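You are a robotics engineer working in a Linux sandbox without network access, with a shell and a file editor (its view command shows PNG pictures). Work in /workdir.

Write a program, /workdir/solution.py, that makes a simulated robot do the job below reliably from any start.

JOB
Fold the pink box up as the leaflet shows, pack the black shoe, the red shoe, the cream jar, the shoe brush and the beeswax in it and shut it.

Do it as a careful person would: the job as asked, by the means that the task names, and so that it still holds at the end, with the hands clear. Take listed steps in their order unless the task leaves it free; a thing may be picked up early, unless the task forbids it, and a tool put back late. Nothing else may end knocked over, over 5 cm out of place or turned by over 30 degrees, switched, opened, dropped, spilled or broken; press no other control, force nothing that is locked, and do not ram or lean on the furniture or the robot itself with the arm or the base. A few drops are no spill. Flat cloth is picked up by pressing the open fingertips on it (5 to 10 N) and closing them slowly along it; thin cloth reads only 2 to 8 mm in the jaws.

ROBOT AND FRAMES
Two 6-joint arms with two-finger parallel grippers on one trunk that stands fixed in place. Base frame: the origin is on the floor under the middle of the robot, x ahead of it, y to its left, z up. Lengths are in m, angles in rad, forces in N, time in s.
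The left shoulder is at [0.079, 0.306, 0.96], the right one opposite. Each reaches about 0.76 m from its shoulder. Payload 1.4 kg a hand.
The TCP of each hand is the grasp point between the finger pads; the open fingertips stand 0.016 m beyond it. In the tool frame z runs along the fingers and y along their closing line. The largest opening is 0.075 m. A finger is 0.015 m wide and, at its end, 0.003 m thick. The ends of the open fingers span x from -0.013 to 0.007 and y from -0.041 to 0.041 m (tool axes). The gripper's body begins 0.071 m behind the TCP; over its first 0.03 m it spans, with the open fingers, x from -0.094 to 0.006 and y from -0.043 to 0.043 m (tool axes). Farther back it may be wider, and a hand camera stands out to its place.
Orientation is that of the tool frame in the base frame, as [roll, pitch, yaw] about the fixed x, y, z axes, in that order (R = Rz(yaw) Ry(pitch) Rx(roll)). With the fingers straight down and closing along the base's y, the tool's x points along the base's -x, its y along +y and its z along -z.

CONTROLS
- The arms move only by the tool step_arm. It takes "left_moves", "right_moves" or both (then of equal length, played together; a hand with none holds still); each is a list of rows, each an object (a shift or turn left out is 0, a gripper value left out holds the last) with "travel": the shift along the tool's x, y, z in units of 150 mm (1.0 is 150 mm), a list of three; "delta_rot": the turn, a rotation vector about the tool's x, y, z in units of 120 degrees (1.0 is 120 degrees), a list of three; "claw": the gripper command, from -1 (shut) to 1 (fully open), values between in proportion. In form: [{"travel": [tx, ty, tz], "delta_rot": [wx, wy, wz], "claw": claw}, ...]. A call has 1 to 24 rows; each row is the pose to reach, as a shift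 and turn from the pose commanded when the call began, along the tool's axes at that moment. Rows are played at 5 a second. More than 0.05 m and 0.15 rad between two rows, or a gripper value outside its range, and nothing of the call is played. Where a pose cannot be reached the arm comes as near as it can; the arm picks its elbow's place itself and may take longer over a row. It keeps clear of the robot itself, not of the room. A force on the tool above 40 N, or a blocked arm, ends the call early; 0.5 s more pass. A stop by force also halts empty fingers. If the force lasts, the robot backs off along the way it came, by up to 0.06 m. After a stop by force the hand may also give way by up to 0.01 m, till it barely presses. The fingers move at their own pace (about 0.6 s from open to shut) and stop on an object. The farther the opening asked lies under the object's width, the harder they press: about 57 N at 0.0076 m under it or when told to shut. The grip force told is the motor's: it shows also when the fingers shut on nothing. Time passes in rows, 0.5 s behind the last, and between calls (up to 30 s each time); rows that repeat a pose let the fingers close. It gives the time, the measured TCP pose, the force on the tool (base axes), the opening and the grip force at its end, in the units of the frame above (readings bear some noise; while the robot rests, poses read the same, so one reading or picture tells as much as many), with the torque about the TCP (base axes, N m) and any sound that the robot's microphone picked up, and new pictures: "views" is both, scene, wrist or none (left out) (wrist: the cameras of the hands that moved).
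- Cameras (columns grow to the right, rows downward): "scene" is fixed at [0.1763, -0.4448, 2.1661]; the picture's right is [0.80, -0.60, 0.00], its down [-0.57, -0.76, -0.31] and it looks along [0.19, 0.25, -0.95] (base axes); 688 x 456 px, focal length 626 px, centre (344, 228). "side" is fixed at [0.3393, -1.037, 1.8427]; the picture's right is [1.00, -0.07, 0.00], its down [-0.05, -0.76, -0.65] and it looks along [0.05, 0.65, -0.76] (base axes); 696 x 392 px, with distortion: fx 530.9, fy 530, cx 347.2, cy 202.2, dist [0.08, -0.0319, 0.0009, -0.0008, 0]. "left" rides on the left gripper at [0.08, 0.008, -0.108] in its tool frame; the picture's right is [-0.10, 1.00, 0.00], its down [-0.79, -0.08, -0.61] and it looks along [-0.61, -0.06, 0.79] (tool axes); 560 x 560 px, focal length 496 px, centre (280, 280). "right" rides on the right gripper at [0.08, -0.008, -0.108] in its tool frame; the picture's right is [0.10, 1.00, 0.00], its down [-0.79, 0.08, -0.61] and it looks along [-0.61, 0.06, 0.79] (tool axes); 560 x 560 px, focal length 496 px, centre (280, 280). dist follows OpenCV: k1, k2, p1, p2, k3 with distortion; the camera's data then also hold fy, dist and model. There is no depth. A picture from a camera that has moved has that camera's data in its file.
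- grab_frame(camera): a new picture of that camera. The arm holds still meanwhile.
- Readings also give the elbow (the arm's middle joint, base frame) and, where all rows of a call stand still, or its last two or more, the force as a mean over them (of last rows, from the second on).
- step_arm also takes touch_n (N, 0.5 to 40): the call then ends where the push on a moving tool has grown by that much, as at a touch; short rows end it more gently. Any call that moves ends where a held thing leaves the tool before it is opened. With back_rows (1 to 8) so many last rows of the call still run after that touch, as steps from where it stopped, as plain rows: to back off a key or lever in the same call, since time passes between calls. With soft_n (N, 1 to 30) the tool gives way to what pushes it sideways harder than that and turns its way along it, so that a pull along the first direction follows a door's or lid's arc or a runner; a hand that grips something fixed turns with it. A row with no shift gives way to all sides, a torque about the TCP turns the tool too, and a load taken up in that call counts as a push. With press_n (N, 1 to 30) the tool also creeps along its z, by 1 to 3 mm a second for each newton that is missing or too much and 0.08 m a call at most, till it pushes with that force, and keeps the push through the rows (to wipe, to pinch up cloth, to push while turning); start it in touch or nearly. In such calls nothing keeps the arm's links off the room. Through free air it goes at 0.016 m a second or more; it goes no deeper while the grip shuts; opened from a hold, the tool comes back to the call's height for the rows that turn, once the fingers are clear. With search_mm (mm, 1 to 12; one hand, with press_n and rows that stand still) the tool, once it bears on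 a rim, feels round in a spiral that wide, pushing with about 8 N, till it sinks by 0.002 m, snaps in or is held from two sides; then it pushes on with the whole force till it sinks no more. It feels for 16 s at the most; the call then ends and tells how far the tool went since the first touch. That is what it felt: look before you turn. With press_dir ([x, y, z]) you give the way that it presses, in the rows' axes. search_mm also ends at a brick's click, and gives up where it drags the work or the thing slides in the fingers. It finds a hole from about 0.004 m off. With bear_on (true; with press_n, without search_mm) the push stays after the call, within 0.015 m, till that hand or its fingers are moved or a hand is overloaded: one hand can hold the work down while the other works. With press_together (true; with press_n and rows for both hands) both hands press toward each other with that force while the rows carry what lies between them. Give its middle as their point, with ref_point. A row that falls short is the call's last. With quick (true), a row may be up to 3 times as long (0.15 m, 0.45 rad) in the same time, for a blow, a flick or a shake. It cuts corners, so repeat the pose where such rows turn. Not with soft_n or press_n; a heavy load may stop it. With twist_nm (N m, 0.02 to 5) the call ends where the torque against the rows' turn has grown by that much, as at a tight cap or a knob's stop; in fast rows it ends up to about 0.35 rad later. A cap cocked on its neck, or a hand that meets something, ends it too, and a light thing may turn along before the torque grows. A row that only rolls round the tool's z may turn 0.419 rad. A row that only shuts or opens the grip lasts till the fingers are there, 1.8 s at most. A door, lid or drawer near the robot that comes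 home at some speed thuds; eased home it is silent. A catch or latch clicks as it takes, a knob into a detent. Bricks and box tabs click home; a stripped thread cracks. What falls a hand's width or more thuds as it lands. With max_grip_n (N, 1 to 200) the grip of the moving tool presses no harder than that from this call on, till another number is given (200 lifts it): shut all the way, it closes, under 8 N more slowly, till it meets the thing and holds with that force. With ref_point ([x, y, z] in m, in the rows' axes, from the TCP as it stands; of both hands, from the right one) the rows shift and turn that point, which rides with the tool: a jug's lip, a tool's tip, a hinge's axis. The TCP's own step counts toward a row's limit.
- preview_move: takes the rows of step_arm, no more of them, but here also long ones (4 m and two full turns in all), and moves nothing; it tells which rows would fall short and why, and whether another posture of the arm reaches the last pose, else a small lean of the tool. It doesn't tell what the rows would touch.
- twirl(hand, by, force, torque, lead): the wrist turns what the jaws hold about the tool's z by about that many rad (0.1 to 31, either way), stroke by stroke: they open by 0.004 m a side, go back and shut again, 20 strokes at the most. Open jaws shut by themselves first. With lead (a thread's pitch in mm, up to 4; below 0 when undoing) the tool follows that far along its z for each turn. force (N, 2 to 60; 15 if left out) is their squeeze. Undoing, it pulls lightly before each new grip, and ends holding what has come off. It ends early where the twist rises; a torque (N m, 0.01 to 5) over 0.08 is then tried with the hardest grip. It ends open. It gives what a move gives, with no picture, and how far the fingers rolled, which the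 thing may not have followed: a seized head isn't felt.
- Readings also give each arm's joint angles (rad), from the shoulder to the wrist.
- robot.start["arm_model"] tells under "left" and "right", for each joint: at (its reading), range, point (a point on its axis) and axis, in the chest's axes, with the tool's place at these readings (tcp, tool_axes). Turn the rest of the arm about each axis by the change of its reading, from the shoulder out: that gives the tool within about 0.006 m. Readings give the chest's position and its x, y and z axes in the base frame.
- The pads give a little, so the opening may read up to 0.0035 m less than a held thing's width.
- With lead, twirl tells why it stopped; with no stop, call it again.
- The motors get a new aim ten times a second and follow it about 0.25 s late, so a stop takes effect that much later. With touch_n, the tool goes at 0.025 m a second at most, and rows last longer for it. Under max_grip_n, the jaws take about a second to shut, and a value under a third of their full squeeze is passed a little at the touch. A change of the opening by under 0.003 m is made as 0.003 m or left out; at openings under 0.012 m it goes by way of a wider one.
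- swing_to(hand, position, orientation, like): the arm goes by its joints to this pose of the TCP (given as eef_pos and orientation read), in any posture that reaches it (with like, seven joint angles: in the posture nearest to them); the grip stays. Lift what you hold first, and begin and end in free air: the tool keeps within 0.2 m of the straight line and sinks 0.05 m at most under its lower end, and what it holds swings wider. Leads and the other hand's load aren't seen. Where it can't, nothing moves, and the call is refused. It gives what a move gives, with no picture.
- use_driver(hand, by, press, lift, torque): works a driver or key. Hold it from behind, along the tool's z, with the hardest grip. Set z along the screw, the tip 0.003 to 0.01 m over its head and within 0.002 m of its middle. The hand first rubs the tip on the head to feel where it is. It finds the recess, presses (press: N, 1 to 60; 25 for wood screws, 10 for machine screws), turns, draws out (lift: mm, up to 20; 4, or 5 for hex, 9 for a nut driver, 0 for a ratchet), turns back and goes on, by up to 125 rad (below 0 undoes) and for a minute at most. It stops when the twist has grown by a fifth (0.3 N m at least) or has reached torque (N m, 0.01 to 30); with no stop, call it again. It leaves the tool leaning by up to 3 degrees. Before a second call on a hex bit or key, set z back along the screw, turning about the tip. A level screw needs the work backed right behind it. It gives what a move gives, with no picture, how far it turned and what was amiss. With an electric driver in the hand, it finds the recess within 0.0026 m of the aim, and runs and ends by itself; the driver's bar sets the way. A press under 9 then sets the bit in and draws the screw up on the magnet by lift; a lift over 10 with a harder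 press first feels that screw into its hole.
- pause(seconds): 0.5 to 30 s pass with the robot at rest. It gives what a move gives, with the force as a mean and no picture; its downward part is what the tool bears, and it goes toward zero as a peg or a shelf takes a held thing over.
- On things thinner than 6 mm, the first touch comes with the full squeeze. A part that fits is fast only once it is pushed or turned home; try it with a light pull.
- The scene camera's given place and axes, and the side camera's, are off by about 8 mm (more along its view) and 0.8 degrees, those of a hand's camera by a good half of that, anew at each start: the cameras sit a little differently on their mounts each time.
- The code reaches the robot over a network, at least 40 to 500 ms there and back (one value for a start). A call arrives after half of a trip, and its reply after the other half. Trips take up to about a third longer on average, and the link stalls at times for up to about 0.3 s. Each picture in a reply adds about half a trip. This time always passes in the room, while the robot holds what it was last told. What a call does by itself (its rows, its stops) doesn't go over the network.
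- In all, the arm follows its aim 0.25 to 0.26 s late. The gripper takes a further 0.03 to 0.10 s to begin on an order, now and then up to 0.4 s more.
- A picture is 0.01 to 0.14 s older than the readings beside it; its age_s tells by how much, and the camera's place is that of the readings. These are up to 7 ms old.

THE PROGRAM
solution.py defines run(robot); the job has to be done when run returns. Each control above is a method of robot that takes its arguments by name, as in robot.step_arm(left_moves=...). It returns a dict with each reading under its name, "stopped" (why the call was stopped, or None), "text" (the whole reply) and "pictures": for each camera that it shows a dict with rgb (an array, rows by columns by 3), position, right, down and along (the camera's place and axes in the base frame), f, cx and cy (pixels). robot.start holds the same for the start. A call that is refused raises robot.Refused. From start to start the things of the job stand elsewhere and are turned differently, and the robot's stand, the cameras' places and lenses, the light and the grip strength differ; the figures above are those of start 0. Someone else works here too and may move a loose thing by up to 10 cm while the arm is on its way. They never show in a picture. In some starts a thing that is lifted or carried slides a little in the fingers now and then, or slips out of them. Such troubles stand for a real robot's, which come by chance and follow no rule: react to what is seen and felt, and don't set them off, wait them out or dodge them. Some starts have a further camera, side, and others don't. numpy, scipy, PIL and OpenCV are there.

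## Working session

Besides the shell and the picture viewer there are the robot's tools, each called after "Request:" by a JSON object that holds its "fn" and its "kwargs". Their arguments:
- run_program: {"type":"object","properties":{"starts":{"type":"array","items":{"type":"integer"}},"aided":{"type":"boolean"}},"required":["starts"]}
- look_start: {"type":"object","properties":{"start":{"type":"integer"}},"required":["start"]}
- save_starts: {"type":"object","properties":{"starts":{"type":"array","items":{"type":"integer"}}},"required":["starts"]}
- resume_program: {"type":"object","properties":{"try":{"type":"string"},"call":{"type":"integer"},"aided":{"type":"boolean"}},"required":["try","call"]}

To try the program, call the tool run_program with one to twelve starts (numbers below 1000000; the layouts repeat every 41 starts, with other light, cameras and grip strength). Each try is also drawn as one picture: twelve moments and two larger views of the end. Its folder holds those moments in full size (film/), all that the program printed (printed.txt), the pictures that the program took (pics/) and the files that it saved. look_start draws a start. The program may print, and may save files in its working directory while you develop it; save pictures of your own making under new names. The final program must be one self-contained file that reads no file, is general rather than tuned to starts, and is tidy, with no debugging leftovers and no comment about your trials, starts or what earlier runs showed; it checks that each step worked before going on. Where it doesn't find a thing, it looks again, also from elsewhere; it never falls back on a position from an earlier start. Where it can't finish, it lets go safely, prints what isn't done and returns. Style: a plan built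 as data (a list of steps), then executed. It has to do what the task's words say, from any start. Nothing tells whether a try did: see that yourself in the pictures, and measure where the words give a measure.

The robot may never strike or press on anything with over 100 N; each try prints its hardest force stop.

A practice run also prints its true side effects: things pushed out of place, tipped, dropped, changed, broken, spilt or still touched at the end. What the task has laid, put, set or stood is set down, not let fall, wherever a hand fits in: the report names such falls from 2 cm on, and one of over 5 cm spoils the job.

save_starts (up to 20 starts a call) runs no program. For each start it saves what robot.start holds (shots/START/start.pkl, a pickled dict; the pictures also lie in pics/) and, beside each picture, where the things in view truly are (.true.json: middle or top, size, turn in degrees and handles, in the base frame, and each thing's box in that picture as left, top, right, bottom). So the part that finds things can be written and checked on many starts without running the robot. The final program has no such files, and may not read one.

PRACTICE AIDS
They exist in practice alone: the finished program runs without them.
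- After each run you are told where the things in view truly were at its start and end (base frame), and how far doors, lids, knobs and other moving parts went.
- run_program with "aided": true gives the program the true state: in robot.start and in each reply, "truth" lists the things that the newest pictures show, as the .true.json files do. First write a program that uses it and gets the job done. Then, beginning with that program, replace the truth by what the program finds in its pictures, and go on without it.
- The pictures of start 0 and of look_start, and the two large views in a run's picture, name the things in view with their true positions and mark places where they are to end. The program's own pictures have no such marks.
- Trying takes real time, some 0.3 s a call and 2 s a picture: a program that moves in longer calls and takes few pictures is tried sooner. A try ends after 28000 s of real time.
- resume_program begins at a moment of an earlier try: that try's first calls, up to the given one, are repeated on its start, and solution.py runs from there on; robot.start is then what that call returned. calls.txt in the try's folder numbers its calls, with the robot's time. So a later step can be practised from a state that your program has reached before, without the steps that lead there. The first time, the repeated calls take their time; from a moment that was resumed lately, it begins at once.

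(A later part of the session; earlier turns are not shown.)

```bash
cd /workdir && cat src/d_see.py src/d_things.py
```

```text
# ---------------------------------------------------------------- seeing

# One finger's outline as its hand camera sees it (tool axes, y counted from the pad).
FINGER = np.array([(-34.28, 0, -24), (-6.22, 0, 15.04), (6.55, 0, 15.04), (6.55, 2.73, 15.04),
                   (6.55, 7.46, -11.94), (6.55, 15.39, -31)])
FINGER_SAMPLES = ((0.05, 0.93, 14), (0.2, 0.8, 4), (0.35, 0.65, 3), (0.12, 0.85, 8), (0.12, 0.9, 10))


class View:
    """One picture, with what the robot read when it was taken."""

    def __init__(self, camera, picture, arm=None):
        self.camera, self.focal = camera, picture["f"]
        self.centre = np.array([picture["cx"], picture["cy"]], float)
        axes = Rotation.from_matrix(np.c_[picture["right"], picture["down"], picture["along"]]).as_matrix()
        self.mount = pose_of(axes, np.array(picture["position"]) * 1000)
        if arm:
            self.mount = inverse(arm.read_pose()) @ self.mount
            self.joints, self.gap = arm.bent_joints(), arm.gap()
        self.rgb = cv2.GaussianBlur(picture["rgb"].astype(np.float32), (0, 0), 0.8)
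        red, green, blue = np.moveaxis(self.rgb, 2, 0)
        self.bright = self.rgb.max(2)
        self.redness, self.blueness = (red - green) / (red + green + 10), (blue - green) / (blue + green + 10)
        lit = np.percentile(self.bright[:len(red) * 2 // 3], 70)
        self.clear = cv2.erode((self.bright > 0.45 * lit).astype(np.uint8), np.ones((5, 5))) > 0
        card = self.clear & (self.redness > 0.1) & (self.redness < 0.24) & (self.blueness > -0.05)
        self.card_redness = np.median(self.redness[card]) if card.sum() > 300 else 0.16
        self.pink = np.clip((self.redness - self.card_redness) / 0.16 + 1, -0.2, 1.2)
        self.clear &= (self.redness < self.card_redness + 0.14) & ((self.pink < 0.4) | (self.blueness > -0.08))

    def pixels(self, points):
        """Where points, given in the camera's frame, fall in the picture."""
        return points[..., :2] / np.maximum(points[..., 2:], 5) * self.focal + self.centre

    def hull(self, points):
        return cv2.convexHull(np.round(np.clip(self.pixels(points), -9000, 9000)).astype(np.int32))

    def card_votes(self):
        return cv2.GaussianBlur(np.where(self.clear, np.clip(2 * self.pink - 1, -1, 1), 0).astype(np.float32), (0, 0), 1.5)

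    def tints(self):
        """Each pixel's redness, yellowness and brightness against the table's."""
        plain = self.clear & (abs(self.redness) < 0.06) & (abs(self.blueness + 0.03) < 0.06)
        plain &= self.bright >= np.percentile(self.bright[plain], 40) if plain.any() else True
        rgb = self.rgb / (np.median(self.rgb[plain], 0) if plain.sum() > 500 else np.median(self.bright))
        red, green, blue = np.moveaxis(rgb, 2, 0)
        return np.dstack([(red - green) / (red + green + 0.05), (green - blue) / (green + blue + 0.05), rgb.max(2)])

    def unhidden(self):
        """For each pixel, 0 where the camera's own hand hides the table, and else 1."""
        hidden = np.zeros(self.bright.shape, np.uint8)
        if self.camera in HANDS:
            finger = np.r_[FINGER, [(-94, 0, -40), (-94, 24, -40), (6.6, 24, -40), (6.6, 24, -70)]] + (0, self.gap / 2, 0)
            for part in (finger, finger * (1, -1, 1), grid((-120, 8), (-70, 70), (-56, -70))):
                cv2.fillConvexPoly(hidden, self.hull(apply(inverse(self.mount), part)), 1)
        return 1 - ((cv2.dilate(hidden, np.ones((61, 61))) > 0) & (self.tints[..., 2] < 0.55)).astype(np.float32)

    @functools.lru_cache(8)
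    def votes(self, colour):
        """For each pixel that shows the table, 1 where it has a colour and -1 where it has not."""
        low, high = np.array(colour, np.float32).T
        return np.clip(np.minimum(self.tints - low, high - self.tints) / np.float32([0.02, 0.03, 0.1]), -1, 1).min(2) * self.unhidden


def sample(image, pixels, outside=0.0, order=1):
    return map_coordinates(image, [pixels[..., 1], pixels[..., 0]], order=order, cval=outside, output=np.float32)


def find_edges(image, usable, pixels, normals, reach, least):
    """Along each normal, the offset of the image's steepest fall, and whether there is one."""
    offsets = np.arange(-reach - 2, reach + 2.1, 0.5)
    spots = pixels[:, None] + normals[:, None] * offsets[:, None]
    values, good = sample(image, spots), sample(usable.astype(np.uint8), spots, order=0)
    fall = (values[:, :-6] - values[:, 6:]) * good[:, :-6] * good[:, 6:] * good[:, 3:-3]
    offsets = offsets[3:-3]
    best = np.clip((fall * (1 - 0.3 * abs(offsets) / reach)).argmax(1), 1, len(offsets) - 2)
    before, peak, after = (fall[np.arange(len(best)), best + i] for i in (-1, 0, 1))
    found = (peak > least) & (before > 0) & (after > 0) & (peak >= 0.95 * np.maximum(before, after))
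    return offsets[best] + np.clip(0.25 * (before - after) / np.minimum(before - 2 * peak + after, -1e-6), -0.5, 0.5), found


class World:
    """A Kalman filter over the box's place and creases, the arms' joint offsets and the cameras' mounts."""

    BOX = np.arange(3)
    ANGLE = {name: 3 + i for i, name in enumerate(HINGES)}
    OFFSETS = {"left": np.arange(17, 23), "right": np.arange(23, 29)}
    MOUNT = {"left": np.arange(29, 35), "right": np.arange(35, 41), "scene": np.arange(41, 47)}
    STAND = {"left": np.arange(47, 52), "right": np.arange(52, 57)}
    JITTER = np.arange(57, 63)
    JITTER_SPREAD = [0.7, 0.7, 0.7, 0.12, 0.12, 0.12]

    def __init__(self):
        joints, mount = [1.0, 1.0, 1.0, 3.0, 3.0, 3.0], [4.5, 4.5, 5.0, 0.35, 0.35, 0.35]
        spread = ([50, 50, 20] + [0.05] * len(HINGES) + joints * 2 + mount * 2 + [8, 8, 14, 0.8, 0.8, 0.8]
                  + [8, 5, 4, 0.5, 0.7] * 2 + self.JITTER_SPREAD)
        self.state, self.covariance = np.zeros(len(spread)), np.diag(np.square(spread))
        self.state[0] = 400.0

    def offsets(self, hand):
        return np.radians(self.state[self.OFFSETS[hand]])

    def stand(self, hand, state=None):
        """The small pose by which an arm as a whole stands off its nominal place."""
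        return FOOT[hand] @ nudge(np.r_[(self.state if state is None else state)[self.STAND[hand]], 0]) @ inverse(FOOT[hand])

    def box(self, state=None):
        return box_at(*(self.state if state is None else state)[self.BOX])

    def angle(self, name):
        return self.state[self.ANGLE[name]]

    def angles(self, state=None):
        return {name: (self.state if state is None else state)[i] for name, i in self.ANGLE.items()}

    def panels(self, state=None):
        return unfold(self.box(state), self.angles(state))

    def camera(self, view, state=None):
        state = self.state if state is None else state
        pose = view.mount @ nudge(state[self.MOUNT[view.camera]]) @ nudge(state[self.JITTER])
        if view.camera in HANDS:
            joints = view.joints + np.radians(state[self.OFFSETS[view.camera]])
            pose = self.stand(view.camera, state) @ forward(view.camera, joints) @ pose
        return pose

    def doubt_box(self, shift_by, turn_by):
        self.covariance[self.BOX, self.BOX] += np.square([shift_by, shift_by, turn_by])

    def set_angle(self, name, angle, spread):
        self._reset(self.ANGLE[name], angle, spread)

    def set_box(self, box, shift_by, turn_by):
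        self.state[self.BOX] = place_of(box)
        self.doubt_box(shift_by, turn_by)

    def _reset(self, index, value, spread):
        self.state[index] = value
        self.covariance[index, :] = self.covariance[:, index] = 0
        self.covariance[index, index] = np.square(spread)

    def _fit(self, state, active, measure, reaches):
        """Iterate edge search and a robust Gauss-Newton step; gives the state, its covariance and the last misses."""
        prior, state = np.linalg.inv(self.covariance), state.copy()
        for reach in reaches:
            offset, expected = measure(state, reach)
            misses, slopes = offset(state), np.zeros((0, len(state)))
            if len(misses) < 12:
                return self.state, self.covariance, misses, expected
            slopes = np.zeros((len(misses), len(state)))
            for i in active:
                moved = state.copy()
                moved[i] += 0.01
                slopes[:, i] = (offset(moved) - misses) / 0.01
            scale, step = max(0.7, reach / 5), np.zeros(len(state))
            for _ in range(6):
                weights = 1 / (1 + ((misses + slopes @ step) / scale) ** 2) / (2 * scale) ** 2
                information = prior + slopes.T @ (slopes * weights[:, None])
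                step = -np.linalg.solve(information, slopes.T @ (weights * misses) + prior @ (state - self.state))
            state += step
            misses = misses + slopes @ step
        return state, np.linalg.inv(information), misses, expected

    def _accept(self, state, covariance):
        self.state, self.covariance = state, covariance
        self._reset(self.JITTER, 0.0, self.JITTER_SPREAD)

    def see_fingers(self, view):
        """Calibrate a hand camera's mount from the outline of its own fingers."""
        points = np.concatenate([FINGER[i] + np.linspace(*shares)[:, None] * (FINGER[i + 1] - FINGER[i])
                                 for i, shares in enumerate(FINGER_SAMPLES)]) + (0, view.gap / 2, 0)
        along = np.concatenate([np.tile(unit(FINGER[i + 1] - FINGER[i]), (shares[2], 1))
                                for i, shares in enumerate(FINGER_SAMPLES)])
        points, along = np.r_[points, points * (1, -1, 1)], np.r_[along, -along * (1, -1, 1)]
        index = self.MOUNT[view.camera]

        def pixels(state, at):
            return view.pixels(apply(inverse(view.mount @ nudge(state[index])), at))

        def measure(state, reach):
            start = pixels(state, points)
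            normals = unit(pixels(state, points + along) - start) @ [[0, -1], [1, 0]]
            offsets, found = find_edges(-view.bright, view.bright >= 0, start, normals, reach, 25)
            edges = start + normals * offsets[:, None]
            return (lambda trial: ((pixels(trial, points) - edges) * normals).sum(1)[found]), len(points)

        state, covariance, misses, expected = self._fit(self.state, index, measure, (35, 25, 12, 8, 5, 3, 3))
        good = (abs(misses) < 0.8).sum() > 0.7 * expected
        if good:
            self._accept(state, covariance)
        return good

    def _outline(self, view, state, free):
        """The rim points that stand against the background: per panel, and all their pixels and outward normals."""
        to_camera = inverse(self.camera(view, state))
        poses = {name: to_camera @ pose for name, pose in self.panels(state).items()}
        covered = np.zeros(view.pink.shape, np.uint8)
        for name, pose in poses.items():
            cv2.fillConvexPoly(covered, view.hull(apply(pose, SLABS[name])), 1)
        rims, spots, normals = {}, [], []
        for name, pose in poses.items():
            points, along = RIMS[name]
            eye = inverse(pose)[:3, 3]
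            across = unit(np.cross(along, points - eye))
            across *= np.sign((across * np.cross(along, (0, 0, 1))).sum(1))[:, None]
            points = points + np.sign(across[:, 2:]) * (0, 0, CARD / 2)
            seen = apply(pose, points)
            spot = view.pixels(seen)
            normal = unit(view.pixels(apply(pose, points + along)) - spot) @ [[0, -1], [1, 0]]
            normal *= np.sign(((view.pixels(apply(pose, points + across)) - spot) * normal).sum(1))[:, None]
            keep = seen[:, 2] > 30
            for distance in (2, (2 + free) / 2, free):
                keep &= sample(covered, spot + normal * distance, 1, 0) == 0
            rims[name] = points[keep]
            spots.append(spot[keep])
            normals.append(normal[keep])
        return rims, np.concatenate(spots), np.concatenate(normals)

    def see_box(self, view, start=None, wider=()):
        """Fit the box's outline; gives the share of the outline in view that matches, and takes a good fit over."""
        reaches = wider + ((14, 8, 5, 3, 3) if view.camera in HANDS else (5, 4, 3, 2, 2))

        def measure(state, reach):
            rims, spots, normals = self._outline(view, state, reach + 3)
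            offsets, found = find_edges(view.pink, view.clear, spots, normals, reach, 0.3)
            edges = spots + normals * offsets[:, None]

            def offset(trial):
                to_camera, poses = inverse(self.camera(view, trial)), self.panels(trial)
                seen = np.concatenate([apply(to_camera @ poses[name], points) for name, points in rims.items()])
                return ((view.pixels(seen) - edges) * normals).sum(1)[found]

            clear = view.clear.astype(np.uint8)
            return offset, (sample(clear, spots + 4 * normals, 0, 0) * sample(clear, spots - 4 * normals, 0, 0)).sum()

        active = np.r_[self.BOX, self.loose_creases(0.1), self.OFFSETS.get(view.camera, []), self.STAND.get(view.camera, []),
                       self.MOUNT[view.camera], self.JITTER].astype(int)
        state, covariance, misses, expected = self._fit(self.state if start is None else start, active, measure, reaches)
        share = (abs(misses) < 1.3).sum() / max(expected, 30)
        if share > 0.6:
            self._accept(state, covariance)
        return share

    def card_share(self, view, name):
        """The share of a panel's place in the picture that shows lit card."""
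        covered = np.zeros(view.pink.shape, np.uint8)
        cv2.fillConvexPoly(covered, view.hull(apply(inverse(self.camera(view)) @ self.panels()[name], SLABS[name])), 1)
        return (view.card_votes[cv2.erode(covered, np.ones((7, 7))) > 0] > 0).mean()

    def loose_creases(self, spread=8.0):
        return [i for i in self.ANGLE.values() if self.covariance[i, i] > spread ** 2]

    def search_angles(self, view):
        """Give the creases that are much in doubt the angles with which the box covers the picture's pink best."""
        loose, to_camera, state = self.loose_creases(), inverse(self.camera(view)), self.state.copy()

        def suits(angles):
            state[loose] = angles
            covered = np.zeros(view.pink.shape, np.uint8)
            for name, pose in self.panels(state).items():
                cv2.fillConvexPoly(covered, view.hull(apply(to_camera @ pose, SLABS[name])), 1)
            return view.card_votes[covered > 0].sum() - 4 * (np.square(angles - self.state[loose]) / self.covariance[loose, loose]).sum()

        if loose:
            self._reset(loose, max(grid(*[np.arange(0, 96, 3 * len(loose))] * len(loose)), key=suits), 5)

    def search_box(self, view, shift_by, turn_by, start=None, grain=8.0):
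        """The state with the box at the place, within the given ranges, where its outline suits the picture best."""
        state = (self.state if start is None else start).copy()
        poses, box = self.panels(state), self.box(state)
        camera = self.camera(view, state)
        wide = View.__new__(View)
        wide.focal, wide.centre, wide.pink = 300.0, np.array([450.0, 450.0]), np.zeros((900, 900))
        wide.camera, wide.mount, wide.joints = view.camera, view.mount, getattr(view, "joints", None)
        rims, spots, normals = self._outline(wide, state, 8)
        points = np.concatenate([apply(poses[name], rim) for name, rim in rims.items()])
        outward = np.c_[normals, np.zeros(len(normals))] @ camera[:3, :3].T
        points, outward = points[::3], outward[::3]
        probes = apply(inverse(box), np.concatenate([points + outward * grain * k for k in (-0.7, -2, 0.7, 2)]))
        signs = np.repeat([1, 1, -1, -1], len(points))
        steps = np.arange(-(shift_by // grain), shift_by // grain + 1) * grain
        shifts = np.array([(x, y, 0) for x in steps for y in steps])
        to_camera, best = inverse(camera), (-np.inf, None)
        for turn in np.arange(-(turn_by // (grain / 2)), turn_by // (grain / 2) + 1) * grain / 2:
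            seen = apply(to_camera @ box @ rz(turn), probes) + (shifts @ to_camera[:3, :3].T)[:, None]
            scores = sample(view.card_votes, view.pixels(seen), order=0) @ signs
            if scores.max() > best[0]:
                best = scores.max(), (*shifts[scores.argmax(), :2], turn)
        state[self.BOX] += best[1]
        return state


# ---------------------------------------------------------------- seeing the table and what stands on it

def _prism(outline, *heights):
    return [(x, y, z) for x, y in outline for z in heights]


def _oblong(half_length, half_width):
    return [(half_length, half_width), (-half_length, half_width), (-half_length, -half_width), (half_length, -half_width)]


def _circle(radius):
    return [(radius * cos(angle), radius * sin(angle)) for angle in range(0, 360, 15)]


def _symmetric(half):
    return half + [(x, -y) for x, y in half]


# A colour is ranges of redness, yellowness and brightness, against the table's.
SHOE = (_prism([(-54, 6), (-44, 13), (20, 19), (42, 12), (56, -3), (44, -18), (24, -22), (-44, -12), (-54, -6)], 3, 12)
        + _prism(_symmetric([(-57, 3), (-45, 13), (5, 14), (32, 4)]), 27))
INSOLE = (((0.01, 0.14), (-0.09, 0.06), (0.55, 9)),
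          [_prism(_symmetric([(-54, 7), (-44, 14), (-14, 15)]), 27), _prism(_symmetric([(-8, 15), (3, 12), (14, 7)]), 27)])
LABEL = (((-0.06, 0.09), (-0.1, 0.1), (0.5, 9)), [_prism(_circle(17), 30)])

# Each thing's telling colour, the part that has it, the patches on top that have another, and its symmetry in degrees.
LOOKS = {"black shoe": (((-1, 0.1), (-1, 1), (-1, 0.56)), SHOE, INSOLE, 360),
         "red shoe": (((0.26, 1), (-0.2, 0.15), (0.1, 9)), SHOE, INSOLE, 360),
         "cream jar": (((-0.1, 0.25), (0.065, 1), (0.15, 9)), _prism(_circle(22), 22, 30), LABEL, 1),
         "shoe brush": (((0.04, 0.2), (0.08, 0.28), (0.4, 9)), _prism(_oblong(42, 13), 12, 25), (None, []), 180),
         "beeswax": (((0, 0.22), (0.27, 1), (0.15, 9)), _prism(_oblong(25, 15), 0, 22), (None, []), 180)}
SURE = {"black shoe": 0.42, "red shoe": 0.4, "cream jar": 0.36, "shoe brush": 0.6, "beeswax": 0.6}     # matches good enough
LIKELY = {name: 0.7 * match for name, match in SURE.items()}                                        # where a thing is expected

# The leaflet leans back; three of its drawings tell its place (up its face, and to the left).
LEAFLET_FACE = ry(-58)
LEAFLET_DRAWINGS = np.array([[(44, 200), (81, 149), (67, 109), (20, 159)], [(43, 80), (86, 21), (69, -26), (13, 33)],
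                             [(78, -106), (78, -145), (12, -145), (12, -106)]])
LEAFLET = np.r_[apply(LEAFLET_FACE, grid(np.linspace(0, 297, 16), np.linspace(-212, 212, 22), [0])),
                grid(range(20, 161, 20), (-212, 212), [0])]


def from_above(view, world, image, xs, ys, height=0.0):
    """An image resampled on a level plane over the table, its rows along x."""
    points = np.stack(np.meshgrid(xs, ys, [TABLE + height], indexing="ij"), -1)[:, :, 0]
    pixels = view.pixels(apply(inverse(world.camera(view)), points)).astype(np.float32)
    return cv2.remap(image, pixels[..., 0], pixels[..., 1], cv2.INTER_LINEAR)


def match_thing(view, world, name, centre, reach, yaws, grain, floor):
    """The best match (0 to 1) of a thing's look round a place, and the thing's pose there."""
    colour, body, (patch_colour, patches), _ = LOOKS[name]
    half, height = int((THINGS[name][0] / 2 + 28) / grain), floor + THINGS[name][2] - 3
    steps = np.arange(-half - reach // grain, half + reach // grain + 1) * grain
    in_view, coloured, pale = (from_above(view, world, image, centre[0] + steps, centre[1] + steps, height)
                               for image in (view.unhidden, view.votes(colour), view.votes(patch_colour or colour)))
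    eye = world.camera(view)[:3, 3] - (*centre, TABLE)

    def drawn(points, yaw):
        rays = apply(shift(z=floor) @ rz(yaw), points) - eye
        spots = (eye + rays * (height - eye[2]) / rays[:, 2:])[:, 1::-1] / grain + half
        hull = cv2.convexHull(np.round(16 * spots).astype(np.int32))
        return cv2.fillConvexPoly(np.zeros((2 * half + 1,) * 2, np.uint8), hull, 1, shift=4)

    def share(votes, part):
        """The share of a part that has the votes, of as much of it as is in view; under half of it is too little."""
        part = (part / part.sum()).astype(np.float32)
        seen = 1 if in_view.all() else np.maximum(cv2.matchTemplate(in_view, part, cv2.TM_CCORR), 0.5)
        return cv2.matchTemplate(votes, part, cv2.TM_CCORR) / seen / 2 + 0.5

    best = (0.0, None)
    for yaw in yaws if (coloured > 0).sum() * grain ** 2 > 100 else ():
        inside, patch = drawn(body, yaw), sum(drawn(patch, yaw) for patch in patches)
        around = (cv2.distanceTransform(1 - inside, cv2.DIST_L2, 3) < 9 / grain) > inside
        scores = share(coloured, inside > patch) * share(-coloured, around) ** 2 * (share(pale, patch) if patches else 1)
        row, column = np.unravel_index(scores.argmax(), scores.shape)
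        if scores[row, column] > best[0]:
            best = scores[row, column], shift(centre[0] + steps[half + row], centre[1] + steps[half + column], TABLE + floor) @ rz(yaw)
    return best


def see_thing(view, world, name, centres, reach, floor=0.0):
    """The best match of a thing within reach of some places, and its pose."""
    rough = [match_thing(view, world, name, centre, reach, range(0, LOOKS[name][3], 15), 2.0, floor) for centre in centres]
    score, pose = max(rough, key=lambda match: match[0])
    if pose is None:
        return score, pose
    x, y, yaw = place_of(pose)
    return match_thing(view, world, name, (x, y), 10, yaw + np.arange(-12, 13, 2), 1.0, floor)


def see_table(view, world):
    """The x of the table's near edge and the y of its left one."""
    xs, ys = np.arange(130, 620, 2.0), np.arange(-500, 560, 2.0)
    redness, yellowness, brightness = np.moveaxis(from_above(view, world, view.tints, xs, ys), 2, 0)
    plain = np.where((abs(redness) < 0.08) & (yellowness < 0.06) & (brightness > 0.05), np.log(brightness + 0.01) + 3 * yellowness, np.nan)
    rises = np.nan_to_num((plain[5:] - plain[:-5])[:, ys < 280]).clip(-0.15, 0.15).sum(1) * (xs[2:-3] < world.box()[0, 3])
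    near = xs[2:-3][(rises > 0.5 * rises.max()) & (rises == maximum_filter1d(rises, 9))].max() + 1
    falls = np.nan_to_num((plain[:, :-5] - plain[:, 5:])[xs > near + 10]).clip(-0.15, 0.15).sum(0)
    return near, ys[2:-3][np.argmax(abs(falls) * (ys[2:-3] > 240))] + 1


def see_leaflet(view, world):
    """The leaflet's pose and how well it matches."""
    middles = LEAFLET_DRAWINGS.mean(1, keepdims=True)
    rims = np.concatenate([LEAFLET_DRAWINGS, (LEAFLET_DRAWINGS + np.roll(LEAFLET_DRAWINGS, 1, 1)) / 2], 1) - middles
    probes = np.concatenate([(middles + rims * scale).reshape(-1, 2) for scale in (0.3, 0.75, 1.25, 1.5)])
    probes, signs = apply(LEAFLET_FACE, np.c_[probes, np.zeros(len(probes))]), np.repeat([1, -1], len(probes) / 2)
    pink, best = np.clip((view.tints[..., 0] - 0.07) / 0.08, 0, 1), np.array([690.0, 0, 0])
    for reach, step in (((200, 320, 36), (8, 10, 4)), ((12, 14, 4), (2, 2, 0.5))):
        places = best + grid(*[np.arange(-most, most + 0.1, each) for most, each in zip(reach, step)])
        scores = sample(pink, view.pixels(apply(inverse(world.camera(view)) @ box_at(*places.T), probes))) @ signs
        best = places[scores.argmax()]
    return box_at(*best), 2 * scores.max() / len(signs)


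def see_bystanders(view, world, known):
    """Points on all that is brightly coloured and not near the known points."""
    xs, ys = np.arange(150, 860, 8.0), np.arange(-760, 560, 8.0)
    redness, yellowness, brightness = np.moveaxis(from_above(view, world, view.tints, xs, ys, 28), 2, 0)
    coloured = ((redness > 0.29) | (yellowness > 0.2) | (redness < -0.15)) & (brightness > 0.3)
    spots = grid(xs, ys)[cv2.morphologyEx(coloured.astype(np.uint8), cv2.MORPH_OPEN, np.ones((3, 3))).ravel() > 0]
    spots = spots[cKDTree(known[:, :2]).query(spots)[0] > 16]
    return np.array([(x, y, TABLE + z) for x, y in spots for z in (2, 28, 55)]).reshape(-1, 3)
```

```bash
cd /workdir && cat vdev.py && ls runs/108_start139/view* | tail -12 && grep -n "see 7[2-9]\|Setback\|survey" runs/108_start139/log.txt | tail -40
```

```text
import pickle,glob,json,sys,os
os.environ['OMP_NUM_THREADS']='1'
exec('\n'.join(l for f in sorted(glob.glob('/workdir/src/*.py')) for l in open(f).read().split('\n') if not l.endswith('#D')))
np.set_printoptions(precision=1,suppress=True,linewidth=200)
def start_view(n):
    s=pickle.load(open(f'shots/{n}/start.pkl','rb')); v=View('scene',s['pictures']['scene']); v.raw=s['pictures']['scene']['rgb']
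    T={t['name']:t for t in json.load(open(f'shots/{n}/pics/000_scene.true.json'))['things']}
    return s,v,T
def saved_view(f):
    d=pickle.load(open(f,'rb')); rgb=d['rgb'] if 'rgb' in d else cv2.imdecode(d['png'],1)
    v=View(d['camera'],dict(f=d['focal'],cx=d['centre'][0],cy=d['centre'][1],right=(1,0,0),down=(0,1,0),along=(0,0,1),position=(0,0,0),rgb=rgb))
    v.mount,v.joints,v.gap,v.raw=d['mount'],d['joints'],d['gap'],rgb
    W=World(); W.state,W.covariance=d['state'].copy(),d['cov'].copy()
    return v,W,d
def V(run,start,call): return saved_view(f'runs/{run:03d}_start{start}/view_{call:04d}.pkl')
def mont(I,cols,name='v/a.png',size=None):
    I=[np.clip(i,0,255).astype(np.uint8) for i in I]; I=[i if i.ndim==3 else np.dstack([i]*3) for i in I]
    size=size or I[0].shape[1::-1]; I=[cv2.resize(i,size,interpolation=cv2.INTER_AREA) if i.shape[1::-1]!=size else i for i in I]; I+=[I[0]*0]*(-len(I)%cols)
    cv2.imwrite(name,np.vstack([np.hstack(I[k:k+cols]) for k in range(0,len(I),cols)])[...,::-1])
def overlay(v,W,k=1):
    im=cv2.resize(v.raw,None,fx=k,fy=k,interpolation=cv2.INTER_CUBIC); tc=inverse(W.camera(v))
    for n,p in W.panels().items():
        pts=apply(tc@p,[(x,y,1.5) for x,y in PANELS[n][3]])
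        if (pts[:,2]>20).all(): cv2.polylines(im,[np.round(((v.pixels(pts)+.5)*k-.5)*16).astype(np.int32)],True,(0,255,0),1,cv2.LINE_AA,4)
    return im
def crop(v,W,centre,half,k=3,im=None):
    c=v.pixels(apply(inverse(W.camera(v)),np.array(centre,float)))
    return cv2.resize(cv2.getRectSubPix(v.raw if im is None else im,(2*half,2*half),tuple(map(float,c))),None,fx=k,fy=k,interpolation=cv2.INTER_CUBIC)
def cal_view(n,Ws=[None]):
    if Ws[0] is None: Ws[0]=pickle.load(open('v/worlds.pkl','rb'))
    s,v,T=start_view(n); W=World(); W.state,W.covariance=Ws[0][n][0].copy(),Ws[0][n][1].copy(); return s,v,T,W
def true_pose(t,name):
    x,y,z=np.array(t['centre'])*1000; return shift(x,y,z-THINGS[name][2]/2)@rz(t['yaw']+(90 if 'shoe' in name[-4:] else 0))
runs/108_start139/view_0900.pkl
runs/108_start139/view_0901.pkl
runs/108_start139/view_0916.pkl
runs/108_start139/view_0920.pkl
runs/108_start139/view_0921.pkl
runs/108_start139/view_0927.pkl
runs/108_start139/view_0931.pkl
runs/108_start139/view_0932.pkl
runs/108_start139/view_0938.pkl
runs/108_start139/view_0942.pkl
runs/108_start139/view_0943.pkl
runs/108_start139/view_0954.pkl
297:  survey [475.1 -44.4  97.4] SL94 SR94 FL86 FR92 BL89 BR93 FW90 WT80 IW100 BW28 LID3 WL93 WR93 FLAP68 | 474 -39 z741 yaw98 t0 WL88 missing ['black shoe'] cre[-1 -4] bee[ 0 -4] sho[ 0 -5] bla[5 1] red[ 4 -7]
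309:  survey [475.2 -43.9  97.4] SL94 SR94 FL86 FR92 BL89 BR93 FW90 WT80 IW100 BW29 LID2 WL93 WR93 FLAP69 | 474 -39 z741 yaw98 t0 WL88 missing ['black shoe'] cre[-1 -4] bee[ 0 -4] sho[ 0 -5] bla[5 1] red[ 0 -3]
320:  survey [475.4 -43.7  97.4] SL94 SR94 FL86 FR92 BL89 BR93 FW90 WT80 IW100 BW29 LID2 WL93 WR94 FLAP69 | 474 -39 z741 yaw98 t0 WL88 missing ['black shoe'] bee[ 0 -4] sho[ 0 -5] bla[5 1] red[ 1 -3] cre[ 5 -5]
331:  survey [475.1 -43.8  97.4] SL94 SR94 FL86 FR92 BL89 BR93 FW90 WT80 IW100 BW29 LID2 WL93 WR94 FLAP69 | 474 -39 z741 yaw98 t0 WL88 missing ['black shoe'] bee[ 0 -4] bla[5 1] red[ 0 -3] cre[ 4 -6] sho[ 3 -5]
342:  survey [475.1 -43.7  97.4] SL94 SR94 FL86 FR92 BL88 BR93 FW90 WT80 IW100 BW29 LID2 WL93 WR94 FLAP69 | 474 -39 z741 yaw98 t0 WL88 missing ['black shoe'] bla[5 1] red[ 0 -3] cre[ 4 -5] sho[ 3 -5] bee[ 3 -4]
351:  survey [437.1   4.1  97. ] SL94 SR94 FL86 FR92 BL88 BR93 FW90 WT80 IW100 BW29 LID2 WL94 WR94 FLAP70 | 429 8 z741 yaw97 t0  missing ['black shoe'] bla[5 1] red[ 8 -1] cre[11 -4] sho[10 -4] bee[10 -3]
362:  survey [440.5   5.2  96.9] SL94 SR94 FL86 FR92 BL88 BR93 FW90 WT80 IW100 BW29 LID2 WL94 WR94 FLAP70 | 433 9 z741 yaw97 t0  missing [] red[ 8 -1] cre[11 -4] sho[10 -4] bee[11 -2] bla[ 7 -3]
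367:    see 721 right 0.86
370:    see 733 scene 0.51
371:    see 733 scene 0.47
372:    see 733 scene 0.47
373:    see 733 scene 0.49
374:Setback: the box cannot be made out
375:    see 734 scene 0.54
376:    see 734 scene 0.52
377:    see 734 scene 0.52
378:    see 734 scene 0.53
381:    see 741 right 0.85
384:    see 746 left 0.34
385:    see 748 right 0.80
390:    see 761 right 0.82
416:    see 782 right 0.04
417:    see 783 scene 0.19
435:    see 799 right 0.03
475:Setback: the lid has come open again
477:  survey [361.8 122.2  31.9] SL94 SR94 FL86 FR92 BL88 BR92 FW90 WT80 IW100 BW94 LID5 WL94 WR94 FLAP86 | 378 104 z741 yaw32 t0 LID48 WR87 FLAP67 missing [] red[-13  18] cre[-16  18] sho[-14  14] bee[-15  18] bla[-17  21]
485:Setback: the hand did not get hold of the box
487:  survey [361.2 122.7  31.9] SL94 SR94 FL86 FR92 BL88 BR92 FW90 WT80 IW100 BW94 LID5 WL94 WR94 FLAP86 | 378 104 z741 yaw32 t0 LID48 WR87 FLAP67 missing [] red[-13  19] cre[-19  12] sho[-15  15] bee[-15  18] bla[-18  22]
495:Setback: the hand did not get hold of the box
497:  survey [360.9 122.6  32. ] SL94 SR94 FL86 FR92 BL88 BR92 FW90 WT80 IW100 BW94 LID5 WL94 WR94 FLAP86 | 378 104 z741 yaw32 t0 LID48 WR87 FLAP67 missing [] red[-14  18] cre[-24  12] sho[-15  14] bee[-17  17] bla[-17  22]
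505:Setback: the hand did not get hold of the box
507:  survey [360.8 122.5  32. ] SL94 SR94 FL86 FR92 BL88 BR92 FW90 WT80 IW100 BW94 LID5 WL94 WR94 FLAP86 | 378 104 z741 yaw32 t0 LID48 WR87 FLAP67 missing [] red[-14  18] cre[-25  15] sho[-15  14] bee[-17  17] bla[-18  22]
515:Setback: the hand did not get hold of the box
517:  survey [360.8 122.7  32. ] SL94 SR94 FL86 FR92 BL88 BR92 FW90 WT80 IW100 BW94 LID5 WL94 WR94 FLAP86 | 378 104 z741 yaw32 t0 LID48 WR87 FLAP67 missing [] red[-14  19] cre[-28  22] sho[-15  15] bee[-17  17] bla[-18  22]
524:Setback: the box is not where it was
526:  survey [360.8 122.6  32. ] SL94 SR94 FL86 FR92 BL88 BR92 FW90 WT80 IW100 BW94 LID5 WL94 WR94 FLAP86 | 378 104 z741 yaw32 t0 LID48 WR87 FLAP67 missing [] red[-14  19] cre[-28  22] sho[-15  14] bee[-17  17] bla[-18  22]
533:Setback: the box is not where it was
535:  survey [360.8 122.6  32. ] SL94 SR94 FL86 FR92 BL88 BR92 FW90 WT80 IW100 BW94 LID5 WL94 WR93 FLAP86 | 378 104 z741 yaw32 t0 LID48 WR87 FLAP67 missing [] red[-14  18] cre[-28  21] sho[-15  14] bee[-17  17] bla[-18  22]
543:Setback: the hand did not get hold of the box
545:  survey [360.8 122.5  32. ] SL94 SR94 FL86 FR92 BL88 BR92 FW90 WT80 IW100 BW94 LID5 WL94 WR93 FLAP86 | 378 104 z741 yaw32 t0 LID48 WR87 FLAP67 missing [] red[-14  18] cre[-28  23] sho[-15  14] bee[-17  17] bla[-18  22]
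```

```bash
cd /workdir && cat src/f_plan.py src/i_move.py
```

```text
# ---------------------------------------------------------------- arranging the two arms

FINGER_END = 6.3            # half the width of a fingertip
ENOUGH = 22.0               # more room than this is worth nothing
FRONT = family("front wall") + ["left front ear", "right front ear"]


class Way:
    """A way to use one hand on the box. It is laid out in the box's frame, and then given to an arm."""

    cost = 0.0

    def given(self, arm, box):
        way = copy.copy(self)
        way.arm, way.frame = arm, box @ self.frame
        return way

    def follow(self, before, after):
        """Go along with the box when it turns out to be a little elsewhere."""
        self.frame = after @ inverse(before) @ self.frame

    def prelude(self):
        """Poses to go through before a hold is taken."""
        return []

    def miss(self):
        """How far the fingertip is from where it was sent, in the base frame."""
        return self.arm.goal.point(self.arm.tool()) - self.arm.goal.point()


class Finger(Way):
    """One finger, steered in the cross-section of a crease: x outward and z up from the hinge line."""

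    def __init__(self, frame, sense, pitch, along=0.0):
        self.frame, self.sense, self.along, self.pitch = frame, sense, along, pitch
        self.cost = abs(pitch) / 8

    def at(self, x, z, lean, gap, force=(0, 0), inner=False):
        """The outer finger's tip, or the inner one's, at a point; lean tips the hand outward."""
        spot = np.array([-FINGER_END * np.sign(self.pitch), self.sense * (gap if inner else -gap) / 2, TIP])
        turn = ry(lean) @ rz(90 * self.sense) @ DOWN @ ry(self.pitch)
        return Pose(self.frame @ shift(x, self.along, z) @ turn @ shift(*-spot), gap,
                    self.frame[:3, :3] @ (force[0], 0, force[1]), spot)

    def place(self):
        return self.arm.goal.point(inverse(self.frame) @ self.arm.tool())[::2]

    def push(self):
        return (self.arm.push() @ self.frame[:3, :3])[::2]


class Hold(Way):
    """Both open fingertips pressing the blank to the table."""

    def __init__(self, spot, roll, lean, force, gap=OPEN):
        self.frame, self.turn = shift(*spot, CARD), rz(roll) @ DOWN @ ry(lean)
        self.spot = np.array([-FINGER_END * np.sign(lean), 0, TIP])
        self.force, self.gap, self.cost = force, gap, abs(lean) / 15

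    def at(self, height, share=0.0):
        return Pose(self.frame @ shift(z=height) @ self.turn @ shift(*-self.spot), self.gap,
                    self.frame[:3, :3] @ self.force * share, self.spot)

    def outline(self):
        return [self.at(65), self.at(32), self.at(0), self.at(0, 1)]


def holds(spots, rolls, force):
    return [Hold(spot, roll + flip, lean, force)
            for spot in spots for roll in rolls for flip in (0, 180) for lean in (-30, -15, 0, 15, 30)]


class Pinch(Way):
    """The jaws hold an upright wall from above."""

    THICKNESS = CARD

    def __init__(self, wall, roll, lean):
        self.frame, self.wall, self.lean, self.cost = np.eye(4), wall, lean, abs(lean) / 10
        self.turn = rz(roll) @ DOWN @ ry(lean) @ shift(z=-TIP)

    def at(self, height, share=0.0):
        return Pose(self.frame @ self.wall @ self.turn @ shift(z=-height), (self.THICKNESS + 18) * (1 - share))

    def outline(self):
        return [self.at(55), self.at(28), self.at(0), self.at(0, 1)]


class FrontPinch(Pinch):
    """A pinch on the doubled front wall. It squeezes the inner wall up a little, so that is first pressed down."""

    THICKNESS, TOP = 9.6, 45.0

    def prelude(self):
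        rise = self.TOP - self.wall[2, 3] + FINGER_END * abs(sin(self.lean))
        on_top = shift(*1.5 * self.frame[:3, 1]) @ self.at(rise / cos(self.lean)).tool
        opened, shut = (Pose(shift(z=8) @ on_top, gap) for gap in (self.at(0).gap, 0.0))
        return [opened, shut, shut, Pose(on_top), *[Pose(on_top, 0.0, (0, 0, -11))] * 3, shut, opened, opened]


def pinches(kind, walls):
    return [kind(wall, roll, lean) for wall in walls for roll in (0, 180) for lean in (-30, -15, 0, 15, 30)]


def front_pinches(*places, height=31):
    return pinches(FrontPinch, [shift(x, -67.4, height) for x in places])


def nearby(points, poses, distance):
    places = poses.tool[..., :3, 3].reshape(-1, 3)
    return points[((points > places.min(0) - distance) & (points < places.max(0) + distance)).all(1)]


def sweep(arm, poses, obstacles, tall=NOTHING, spare=-3):
    """Pose by pose, the room that an arm has, and the balls that it fills: truly, as read and as commanded."""
    world, hand = arm.cell.world, arm.hand
    expected, command, room = arm.plan(poses)
    frames = links(hand, np.stack([expected + world.offsets(hand), expected, command], -2))
    filled = balls(frames, poses.gap[..., None])
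    filled[..., 0, :, :] = apply(world.stand(hand), filled[..., 0, :, :])
    tips = apply(poses.tool, np.multiply.outer(poses.gap, [(0, 0.5, 0), (0, -0.5, 0)]) + (0, 0, TIP))
    rooms = [room, 100 - length(frames[6][..., 2, :3, 3] - frames[6][..., 1, :3, 3]),
             (distance_to(ROUND_BEAM, filled[..., ::2, :, :]) - np.maximum(RADII, 8)).min((-1, -2)),
             np.where((tips[..., 2] < TABLE + 3.5) | (poses.force[..., 2:] < -6), arm.cell.inside_table(tips), ENOUGH).min(-1),
             hand_clearance(poses.tool, poses.gap, nearby(obstacles, poses, 220)) + spare]
    tall = np.r_[tall, obstacles[obstacles[:, 2] > TABLE + 70]]
    if len(tall):
        distances = cKDTree(tall).query(filled[..., 0, BEHIND_HAND, :], distance_upper_bound=110)[0]
        rooms.append((distances - RADII[BEHIND_HAND]).min(-1))
    return np.minimum(np.min(rooms, 0), ENOUGH), filled


def between(these, those):
    """The least room between the balls of two arms: truly, and as the robot reckons when it moves either."""
    these, those = these[..., (0, 2, 1, 2), :, :] - (350, 0, 900), those[..., (0, 1, 2, 2), :, :] - (350, 0, 900)
    these, those = these.astype(np.float32), those.astype(np.float32)
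    squares = (these ** 2).sum(-1)[..., None] + (those ** 2).sum(-1)[..., None, :] - 2 * these @ those.swapaxes(-1, -2)
    return (np.sqrt(abs(squares)) - np.maximum(RADII[:, None] + RADII, 10)).min((-1, -2, -3))


class Ways:
    """Those of some ways for which the box itself leaves room. It is given as points, at once or for each pose."""

    def __init__(self, ways, points):
        poses = stack([stack(way.outline()) for way in ways])
        stages = points if isinstance(points, list) else [points] * poses.gap.shape[1]
        room = np.min([hand_clearance(poses.tool[:, i], poses.gap[:, i], stage) + 3 for i, stage in enumerate(stages)], 0)
        room, self.body = np.minimum(room, hand_bottom(poses.tool, poses.gap).min(1)), np.r_[stages[0], stages[-2]]
        self.ways, self.poses = np.array(ways)[room > 0], poses[room > 0]
        self.room, self.tall = np.minimum(room[room > 0] * 2, ENOUGH), self.body[self.body[:, 2] > 70][::3]

    def open_to(self, arm, box, obstacles, spare=-3):
        """The ways that an arm can go when the box is at a place, as (way, room, balls) and the best first."""
        poses = self.poses.moved(box)
        index = np.flatnonzero(slack(solve(arm.hand, poses.tool)).min(1) > -3)
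        if not len(index) or distance_to(BEAM, apply(box, self.body[::2])).min(initial=ENOUGH) < 6:
            return []
        room, filled = sweep(arm, poses[index], obstacles, apply(box, self.tall), spare)
        found = zip(self.ways[index], np.minimum(room.min(1), self.room[index]), filled)
        return sorted([option for option in found if option[1] > 0], key=lambda option: option[0].cost - option[1])


def pair_up(arm, box, work, help, least):
    """An arm's best working way, with the best way for the other one to help if that is wanted: (score, ways)."""
    cell, best, helpers = arm.cell, (least, []), None
    other = cell.arms[OTHER[arm.hand]]
    for way, room, filled in work.open_to(arm, box, cell.fixtures):
        if room - way.cost <= best[0]:
            break
        if help is None:
            return room - way.cost, [way.given(arm, box)]
        helpers = help.open_to(other, box, cell.fixtures) if helpers is None else helpers
        hopes = np.array([min(room, its_room) - way.cost - helper.cost for helper, its_room, _ in helpers])
        for first in range(0, len(helpers), 12):
            group = [i for i in np.argsort(-hopes, kind="stable")[first:first + 12] if hopes[i] > best[0]]
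            if not group:
                break
            theirs = np.array([helpers[i][2] for i in group])
            spare = np.minimum(between(filled, theirs[:, -1:]).min(1), between(filled[:1], theirs[:, :-1]).min(1))
            scores = np.minimum(hopes[group], spare - way.cost - [helpers[i][0].cost for i in group])
            if scores.max() > best[0]:
                best = scores.max(), [way.given(arm, box), helpers[group[scores.argmax()]][0].given(other, box)]
    return best


def arrange(cell, phases, box, least):
    """The best score above the least, and the ways, for one hand to work through phases given as (work, help)."""
    best = least, []
    for arm in cell.arms.values():
        score, ways = ENOUGH, []
        for work, help in phases:
            its_score, its_ways = pair_up(arm, box, work, help, best[0])
            score, ways = min(score, its_score), ways + its_ways
            if not its_ways:
                break
        else:
            best = score, ways
    return best
# ---------------------------------------------------------------- moving the box

def glide(stops):
    """The box's poses, at most 20 mm and 5 degrees apart, on the straight ways between places."""
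    stops = np.array(stops)
    legs = [np.linspace(a, b, int(max(length((b - a)[:2]) / 20, abs(b - a)[2] / 5)) + 2)[1:] for a, b in zip(stops, stops[1:])]
    return box_at(*np.concatenate([stops[:1], *legs]).T)


def box_room(cell, boxes):
    """The room that the box has at some poses: to the fixtures, to the robot, and before it tips off the table."""
    points = apply(boxes, surface(cell.world.angles(), lowest=0)[::2])
    rooms = [cKDTree(cell.fixtures).query(points, distance_upper_bound=40)[0] - 5, distance_to(BEAM, points),
             length(points[..., :2]) - COLUMN, cell.inside_table(apply(boxes, [(0, 0, 0), (0, 55, 0)])) - 30]
    return np.min([room.min(-1) for room in rooms], 0)


class Routes:
    """The ways on which the box has room to go from where it is: straight, or by a spot on which it is turned."""

    def __init__(self, cell):
        self.cell, self.start, self.spans = cell, place_of(cell.world.box()), {}
        self.least = min(10, box_room(cell, cell.world.box()) - 2)

    def clear(self, boxes):
        return box_room(self.cell, boxes) >= self.least

    def span(self, spot):
        """The least and the greatest turn that the box can make on a spot."""
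        if spot not in self.spans:
            self.spans[spot] = 1, -1
            if self.clear(glide([self.start, (*spot, self.start[2])])).all():
                clear = self.clear(box_at(*spot, self.start[2] + np.arange(0, 361, 6)))
                self.spans[spot] = 6 - 6 * np.cumprod(clear[::-1]).sum(), 6 * np.cumprod(clear).sum() - 6
        return self.spans[spot]

    def to(self, goal):
        """The box's poses on the shortest way to a goal, if there is one."""
        start, goal, options = self.start, place_of(goal), []
        turn = wrap(goal[2] - start[2])
        for turn in (turn, turn - np.copysign(360, turn)):
            options += [(turn, None)] + [(turn, spot) for spot in itertools.product(range(250, 501, 25), range(-240, 241, 40))]

        def stops(turn, spot):
            return np.array([start] + ([(*spot, start[2]), (*spot, start[2] + turn)] if spot else []) + [(*goal[:2], start[2] + turn)])

        for turn, spot in sorted(options, key=lambda option: length(np.diff(stops(*option), axis=0) * (1, 1, 4)).sum()):
            if spot is None or self.span(spot)[0] <= turn <= self.span(spot)[1]:
                if self.clear(glide(stops(turn, spot)[-2:])).all():
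                    return glide(stops(turn, spot))


class Press:
    """Shut fingertips that press on a spot of the flat blank and take it along."""

    FORCE, DRAG = 9.0, 0.4
    SPOTS = [(panel.format(end), (sign * x, y)) for sign, end in zip((-1, 1), ENDS) for panel, x, y in (
        ("inner wall", 100, -140), ("front wall", 105, -91), ("{} front ear", 142, -94), ("{} back ear", 142, 88),
        ("back wall", 105, 88), ("{} wing", 133, 175), ("lid", 95, 130), ("lid", 95, 215), ("lid flap", 85, 252))]

    def __init__(self, arm, spot, lean):
        self.arm, self.spot, self.lean = arm, np.array([*spot, CARD]), lean

    def at(self, box, height=0.0, way=None):
        """Over the spot, or pressing on it and dragging it some way."""
        point, end = apply(box, self.spot) + (0, 0, height), np.array([-FINGER_END * np.sign(self.lean), 0, TIP])
        force = (0, 0, 0) if way is None else self.FORCE * (self.DRAG * unit(way) - (0, 0, 1))
        return Pose(shift(*point) @ upright(self.arm.hand, point, self.lean) @ shift(*-end), 0.0, force, end)

    def along(self, boxes):
        return [self.at(box, 0, way) for box, way in zip(boxes, np.gradient(apply(boxes, self.spot), axis=0))]


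def best_slide(cell, boxes):
    """The two presses that can take the blank farthest through a row of poses, and how many poses that is."""
    angles, options = cell.world.angles(), {}
    flat = [spot for panel, spot in Press.SPOTS if apply(unfold(np.eye(4), angles)[panel], (*spot, 0))[2] < 1.5]
    for hand, arm in cell.arms.items():
        presses = [Press(arm, spot, lean) for spot in flat for lean in (0, 15, 30)]
        poses = stack([stack([press.at(boxes[0], 60), *press.along(boxes)]) for press in presses])
        room, filled = sweep(arm, poses, cell.fixtures)
        room[:, 1:] = np.minimum(room[:, 1:], hand_clearance(inverse(boxes) @ poses.tool[:, 1:], poses.gap[:, 1:], surface(angles)))
        options[hand] = list(zip(presses, np.minimum.accumulate(room, 1), filled))
    pairs = []
    for (this, this_room, these), (that, that_room, those) in itertools.product(*options.values()):
        span, room = length(this.spot - that.spot), np.minimum(this_room, that_room)
        if span > 150 and room[2] > 5:
            cost = max(300 - span, 0) / 15 + (this.lean + that.lean) / 10
            pairs.append(((room > 5).sum() - 1, min(room[room > 5][-1], 12) - cost, [this, that], these, those))
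    best = (1, 0, None)
    for count, score, presses, these, those in sorted(pairs, key=lambda pair: pair[:2], reverse=True):
        if count > best[0]:
            clear = np.minimum.accumulate(between(these, those)) > 12
            best = max(best, (min(count, clear.sum() - 1), score, presses), key=lambda option: option[:2])
    return best[0], best[2]


def slide(cell, presses, boxes):
    def move(poses, **options):
        cell.move({press.arm: poses(press) for press in presses}, **options)

    park(cell)
    for press in presses:
        travel(press.arm, press.at(boxes[0], 60))
    check_box(cell, HANDS)
    move(lambda press: [press.at(boxes[0], 8)], step=20)
    move(lambda press: [press.at(boxes[0]), press.at(boxes[0], 0, np.zeros(3)), press.along(boxes)[0]], step=6)
    move(lambda press: press.along(boxes)[1:], step=11)
    cell.world.set_box(boxes[-1], 8, 3)
    move(lambda press: [press.at(boxes[-1], 0, np.zeros(3)), press.at(boxes[-1]), Pose(raised(press.arm, press.at(boxes[-1]).tool, 60))], step=12)


def best_pinch(cell, boxes, ways):
    best = (1, -np.inf, None)
    for arm in cell.arms.values():
        rooms = dict(zip(ways.ways, ways.room))
        for count, box in enumerate(boxes, 1):
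            rooms = {way: min(room, rooms[way]) for way, room, _ in ways.open_to(arm, box, cell.fixtures) if way in rooms and room > 5}
            if not rooms:
                break
            way = max(rooms, key=lambda way: rooms[way] - way.cost)
            best = max(best, (count, rooms[way] - way.cost, way.given(arm, boxes[0])), key=lambda option: option[:2])
    return best[0], best[2]


def best_carry(cell, boxes):
    """How far through a row of poses a pinch can take the box, and that pinch. The latched front wall is the best handle."""
    angles = cell.world.angles()
    sides = [f"{end} side" for end in ENDS if angles[f"{end} side"] > 75]
    if angles["inner wall"] > 80:
        count, pinch = best_pinch(cell, boxes, Ways(front_pinches(-95, -50, 0, 50, 95), np.r_[surface(angles, sides + FRONT), cell.contents()]))
        if count >= min(len(boxes), 3):
            return count, pinch
    walls = [crease_frame(angles, name) @ ry(4) @ shift(y=y, z=30 if cell.packed else 23) @ rz(90) for name in sides for y in (-35, 0, 35)]
    return best_pinch(cell, boxes, Ways(pinches(Pinch, walls), np.r_[surface(angles, sides), cell.contents()]))


def carry(cell, pinch, boxes):
    with in_place(cell, pinch) as arm:
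        take_hold(pinch)
        start = inverse(cell.world.box())
        arm.move(*[pinch.at(0, 1).moved(box @ start) for box in boxes[1:]], step=14, turn=5)
        arm.settle(1.5)
        pinch.frame = boxes[-1]
        cell.world.set_box(boxes[-1], 6, 2)
        let_go(pinch)


def bring_box(cell, goal):
    """Take the box to a goal leg by leg: by a wall if one stands, else by pressing on it."""
    for _ in range(8):
        if (apart(cell.world.box(), goal) < (10, 4)).all():
            return
        boxes = Routes(cell).to(goal)
        expect(boxes is not None, "the box has no way to where it should go")
        walled = any(cell.world.angle(f"{end} side") > 75 for end in ENDS)
        count, means = (best_carry if walled else best_slide)(cell, boxes)
        expect(count > 1, "the hands cannot move the box on")
        print("== leg", place_of(boxes[0]), place_of(boxes[count - 1]), count, "of", len(boxes), means.arm.hand if walled else [(p.spot[:2], p.lean) for p in means])  #D
        start, leg = inverse(boxes[0]), boxes[:count]
        poses = [means.at(0).moved(box @ start) for box in leg] if walled else [pose for press in means for pose in press.along(leg)]
        if not make_room(cell, Space(cell, boxes, poses)):
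            (carry if walled else slide)(cell, means, leg)
        survey(cell)
    raise Stuck("the box does not get to where it should go")
```

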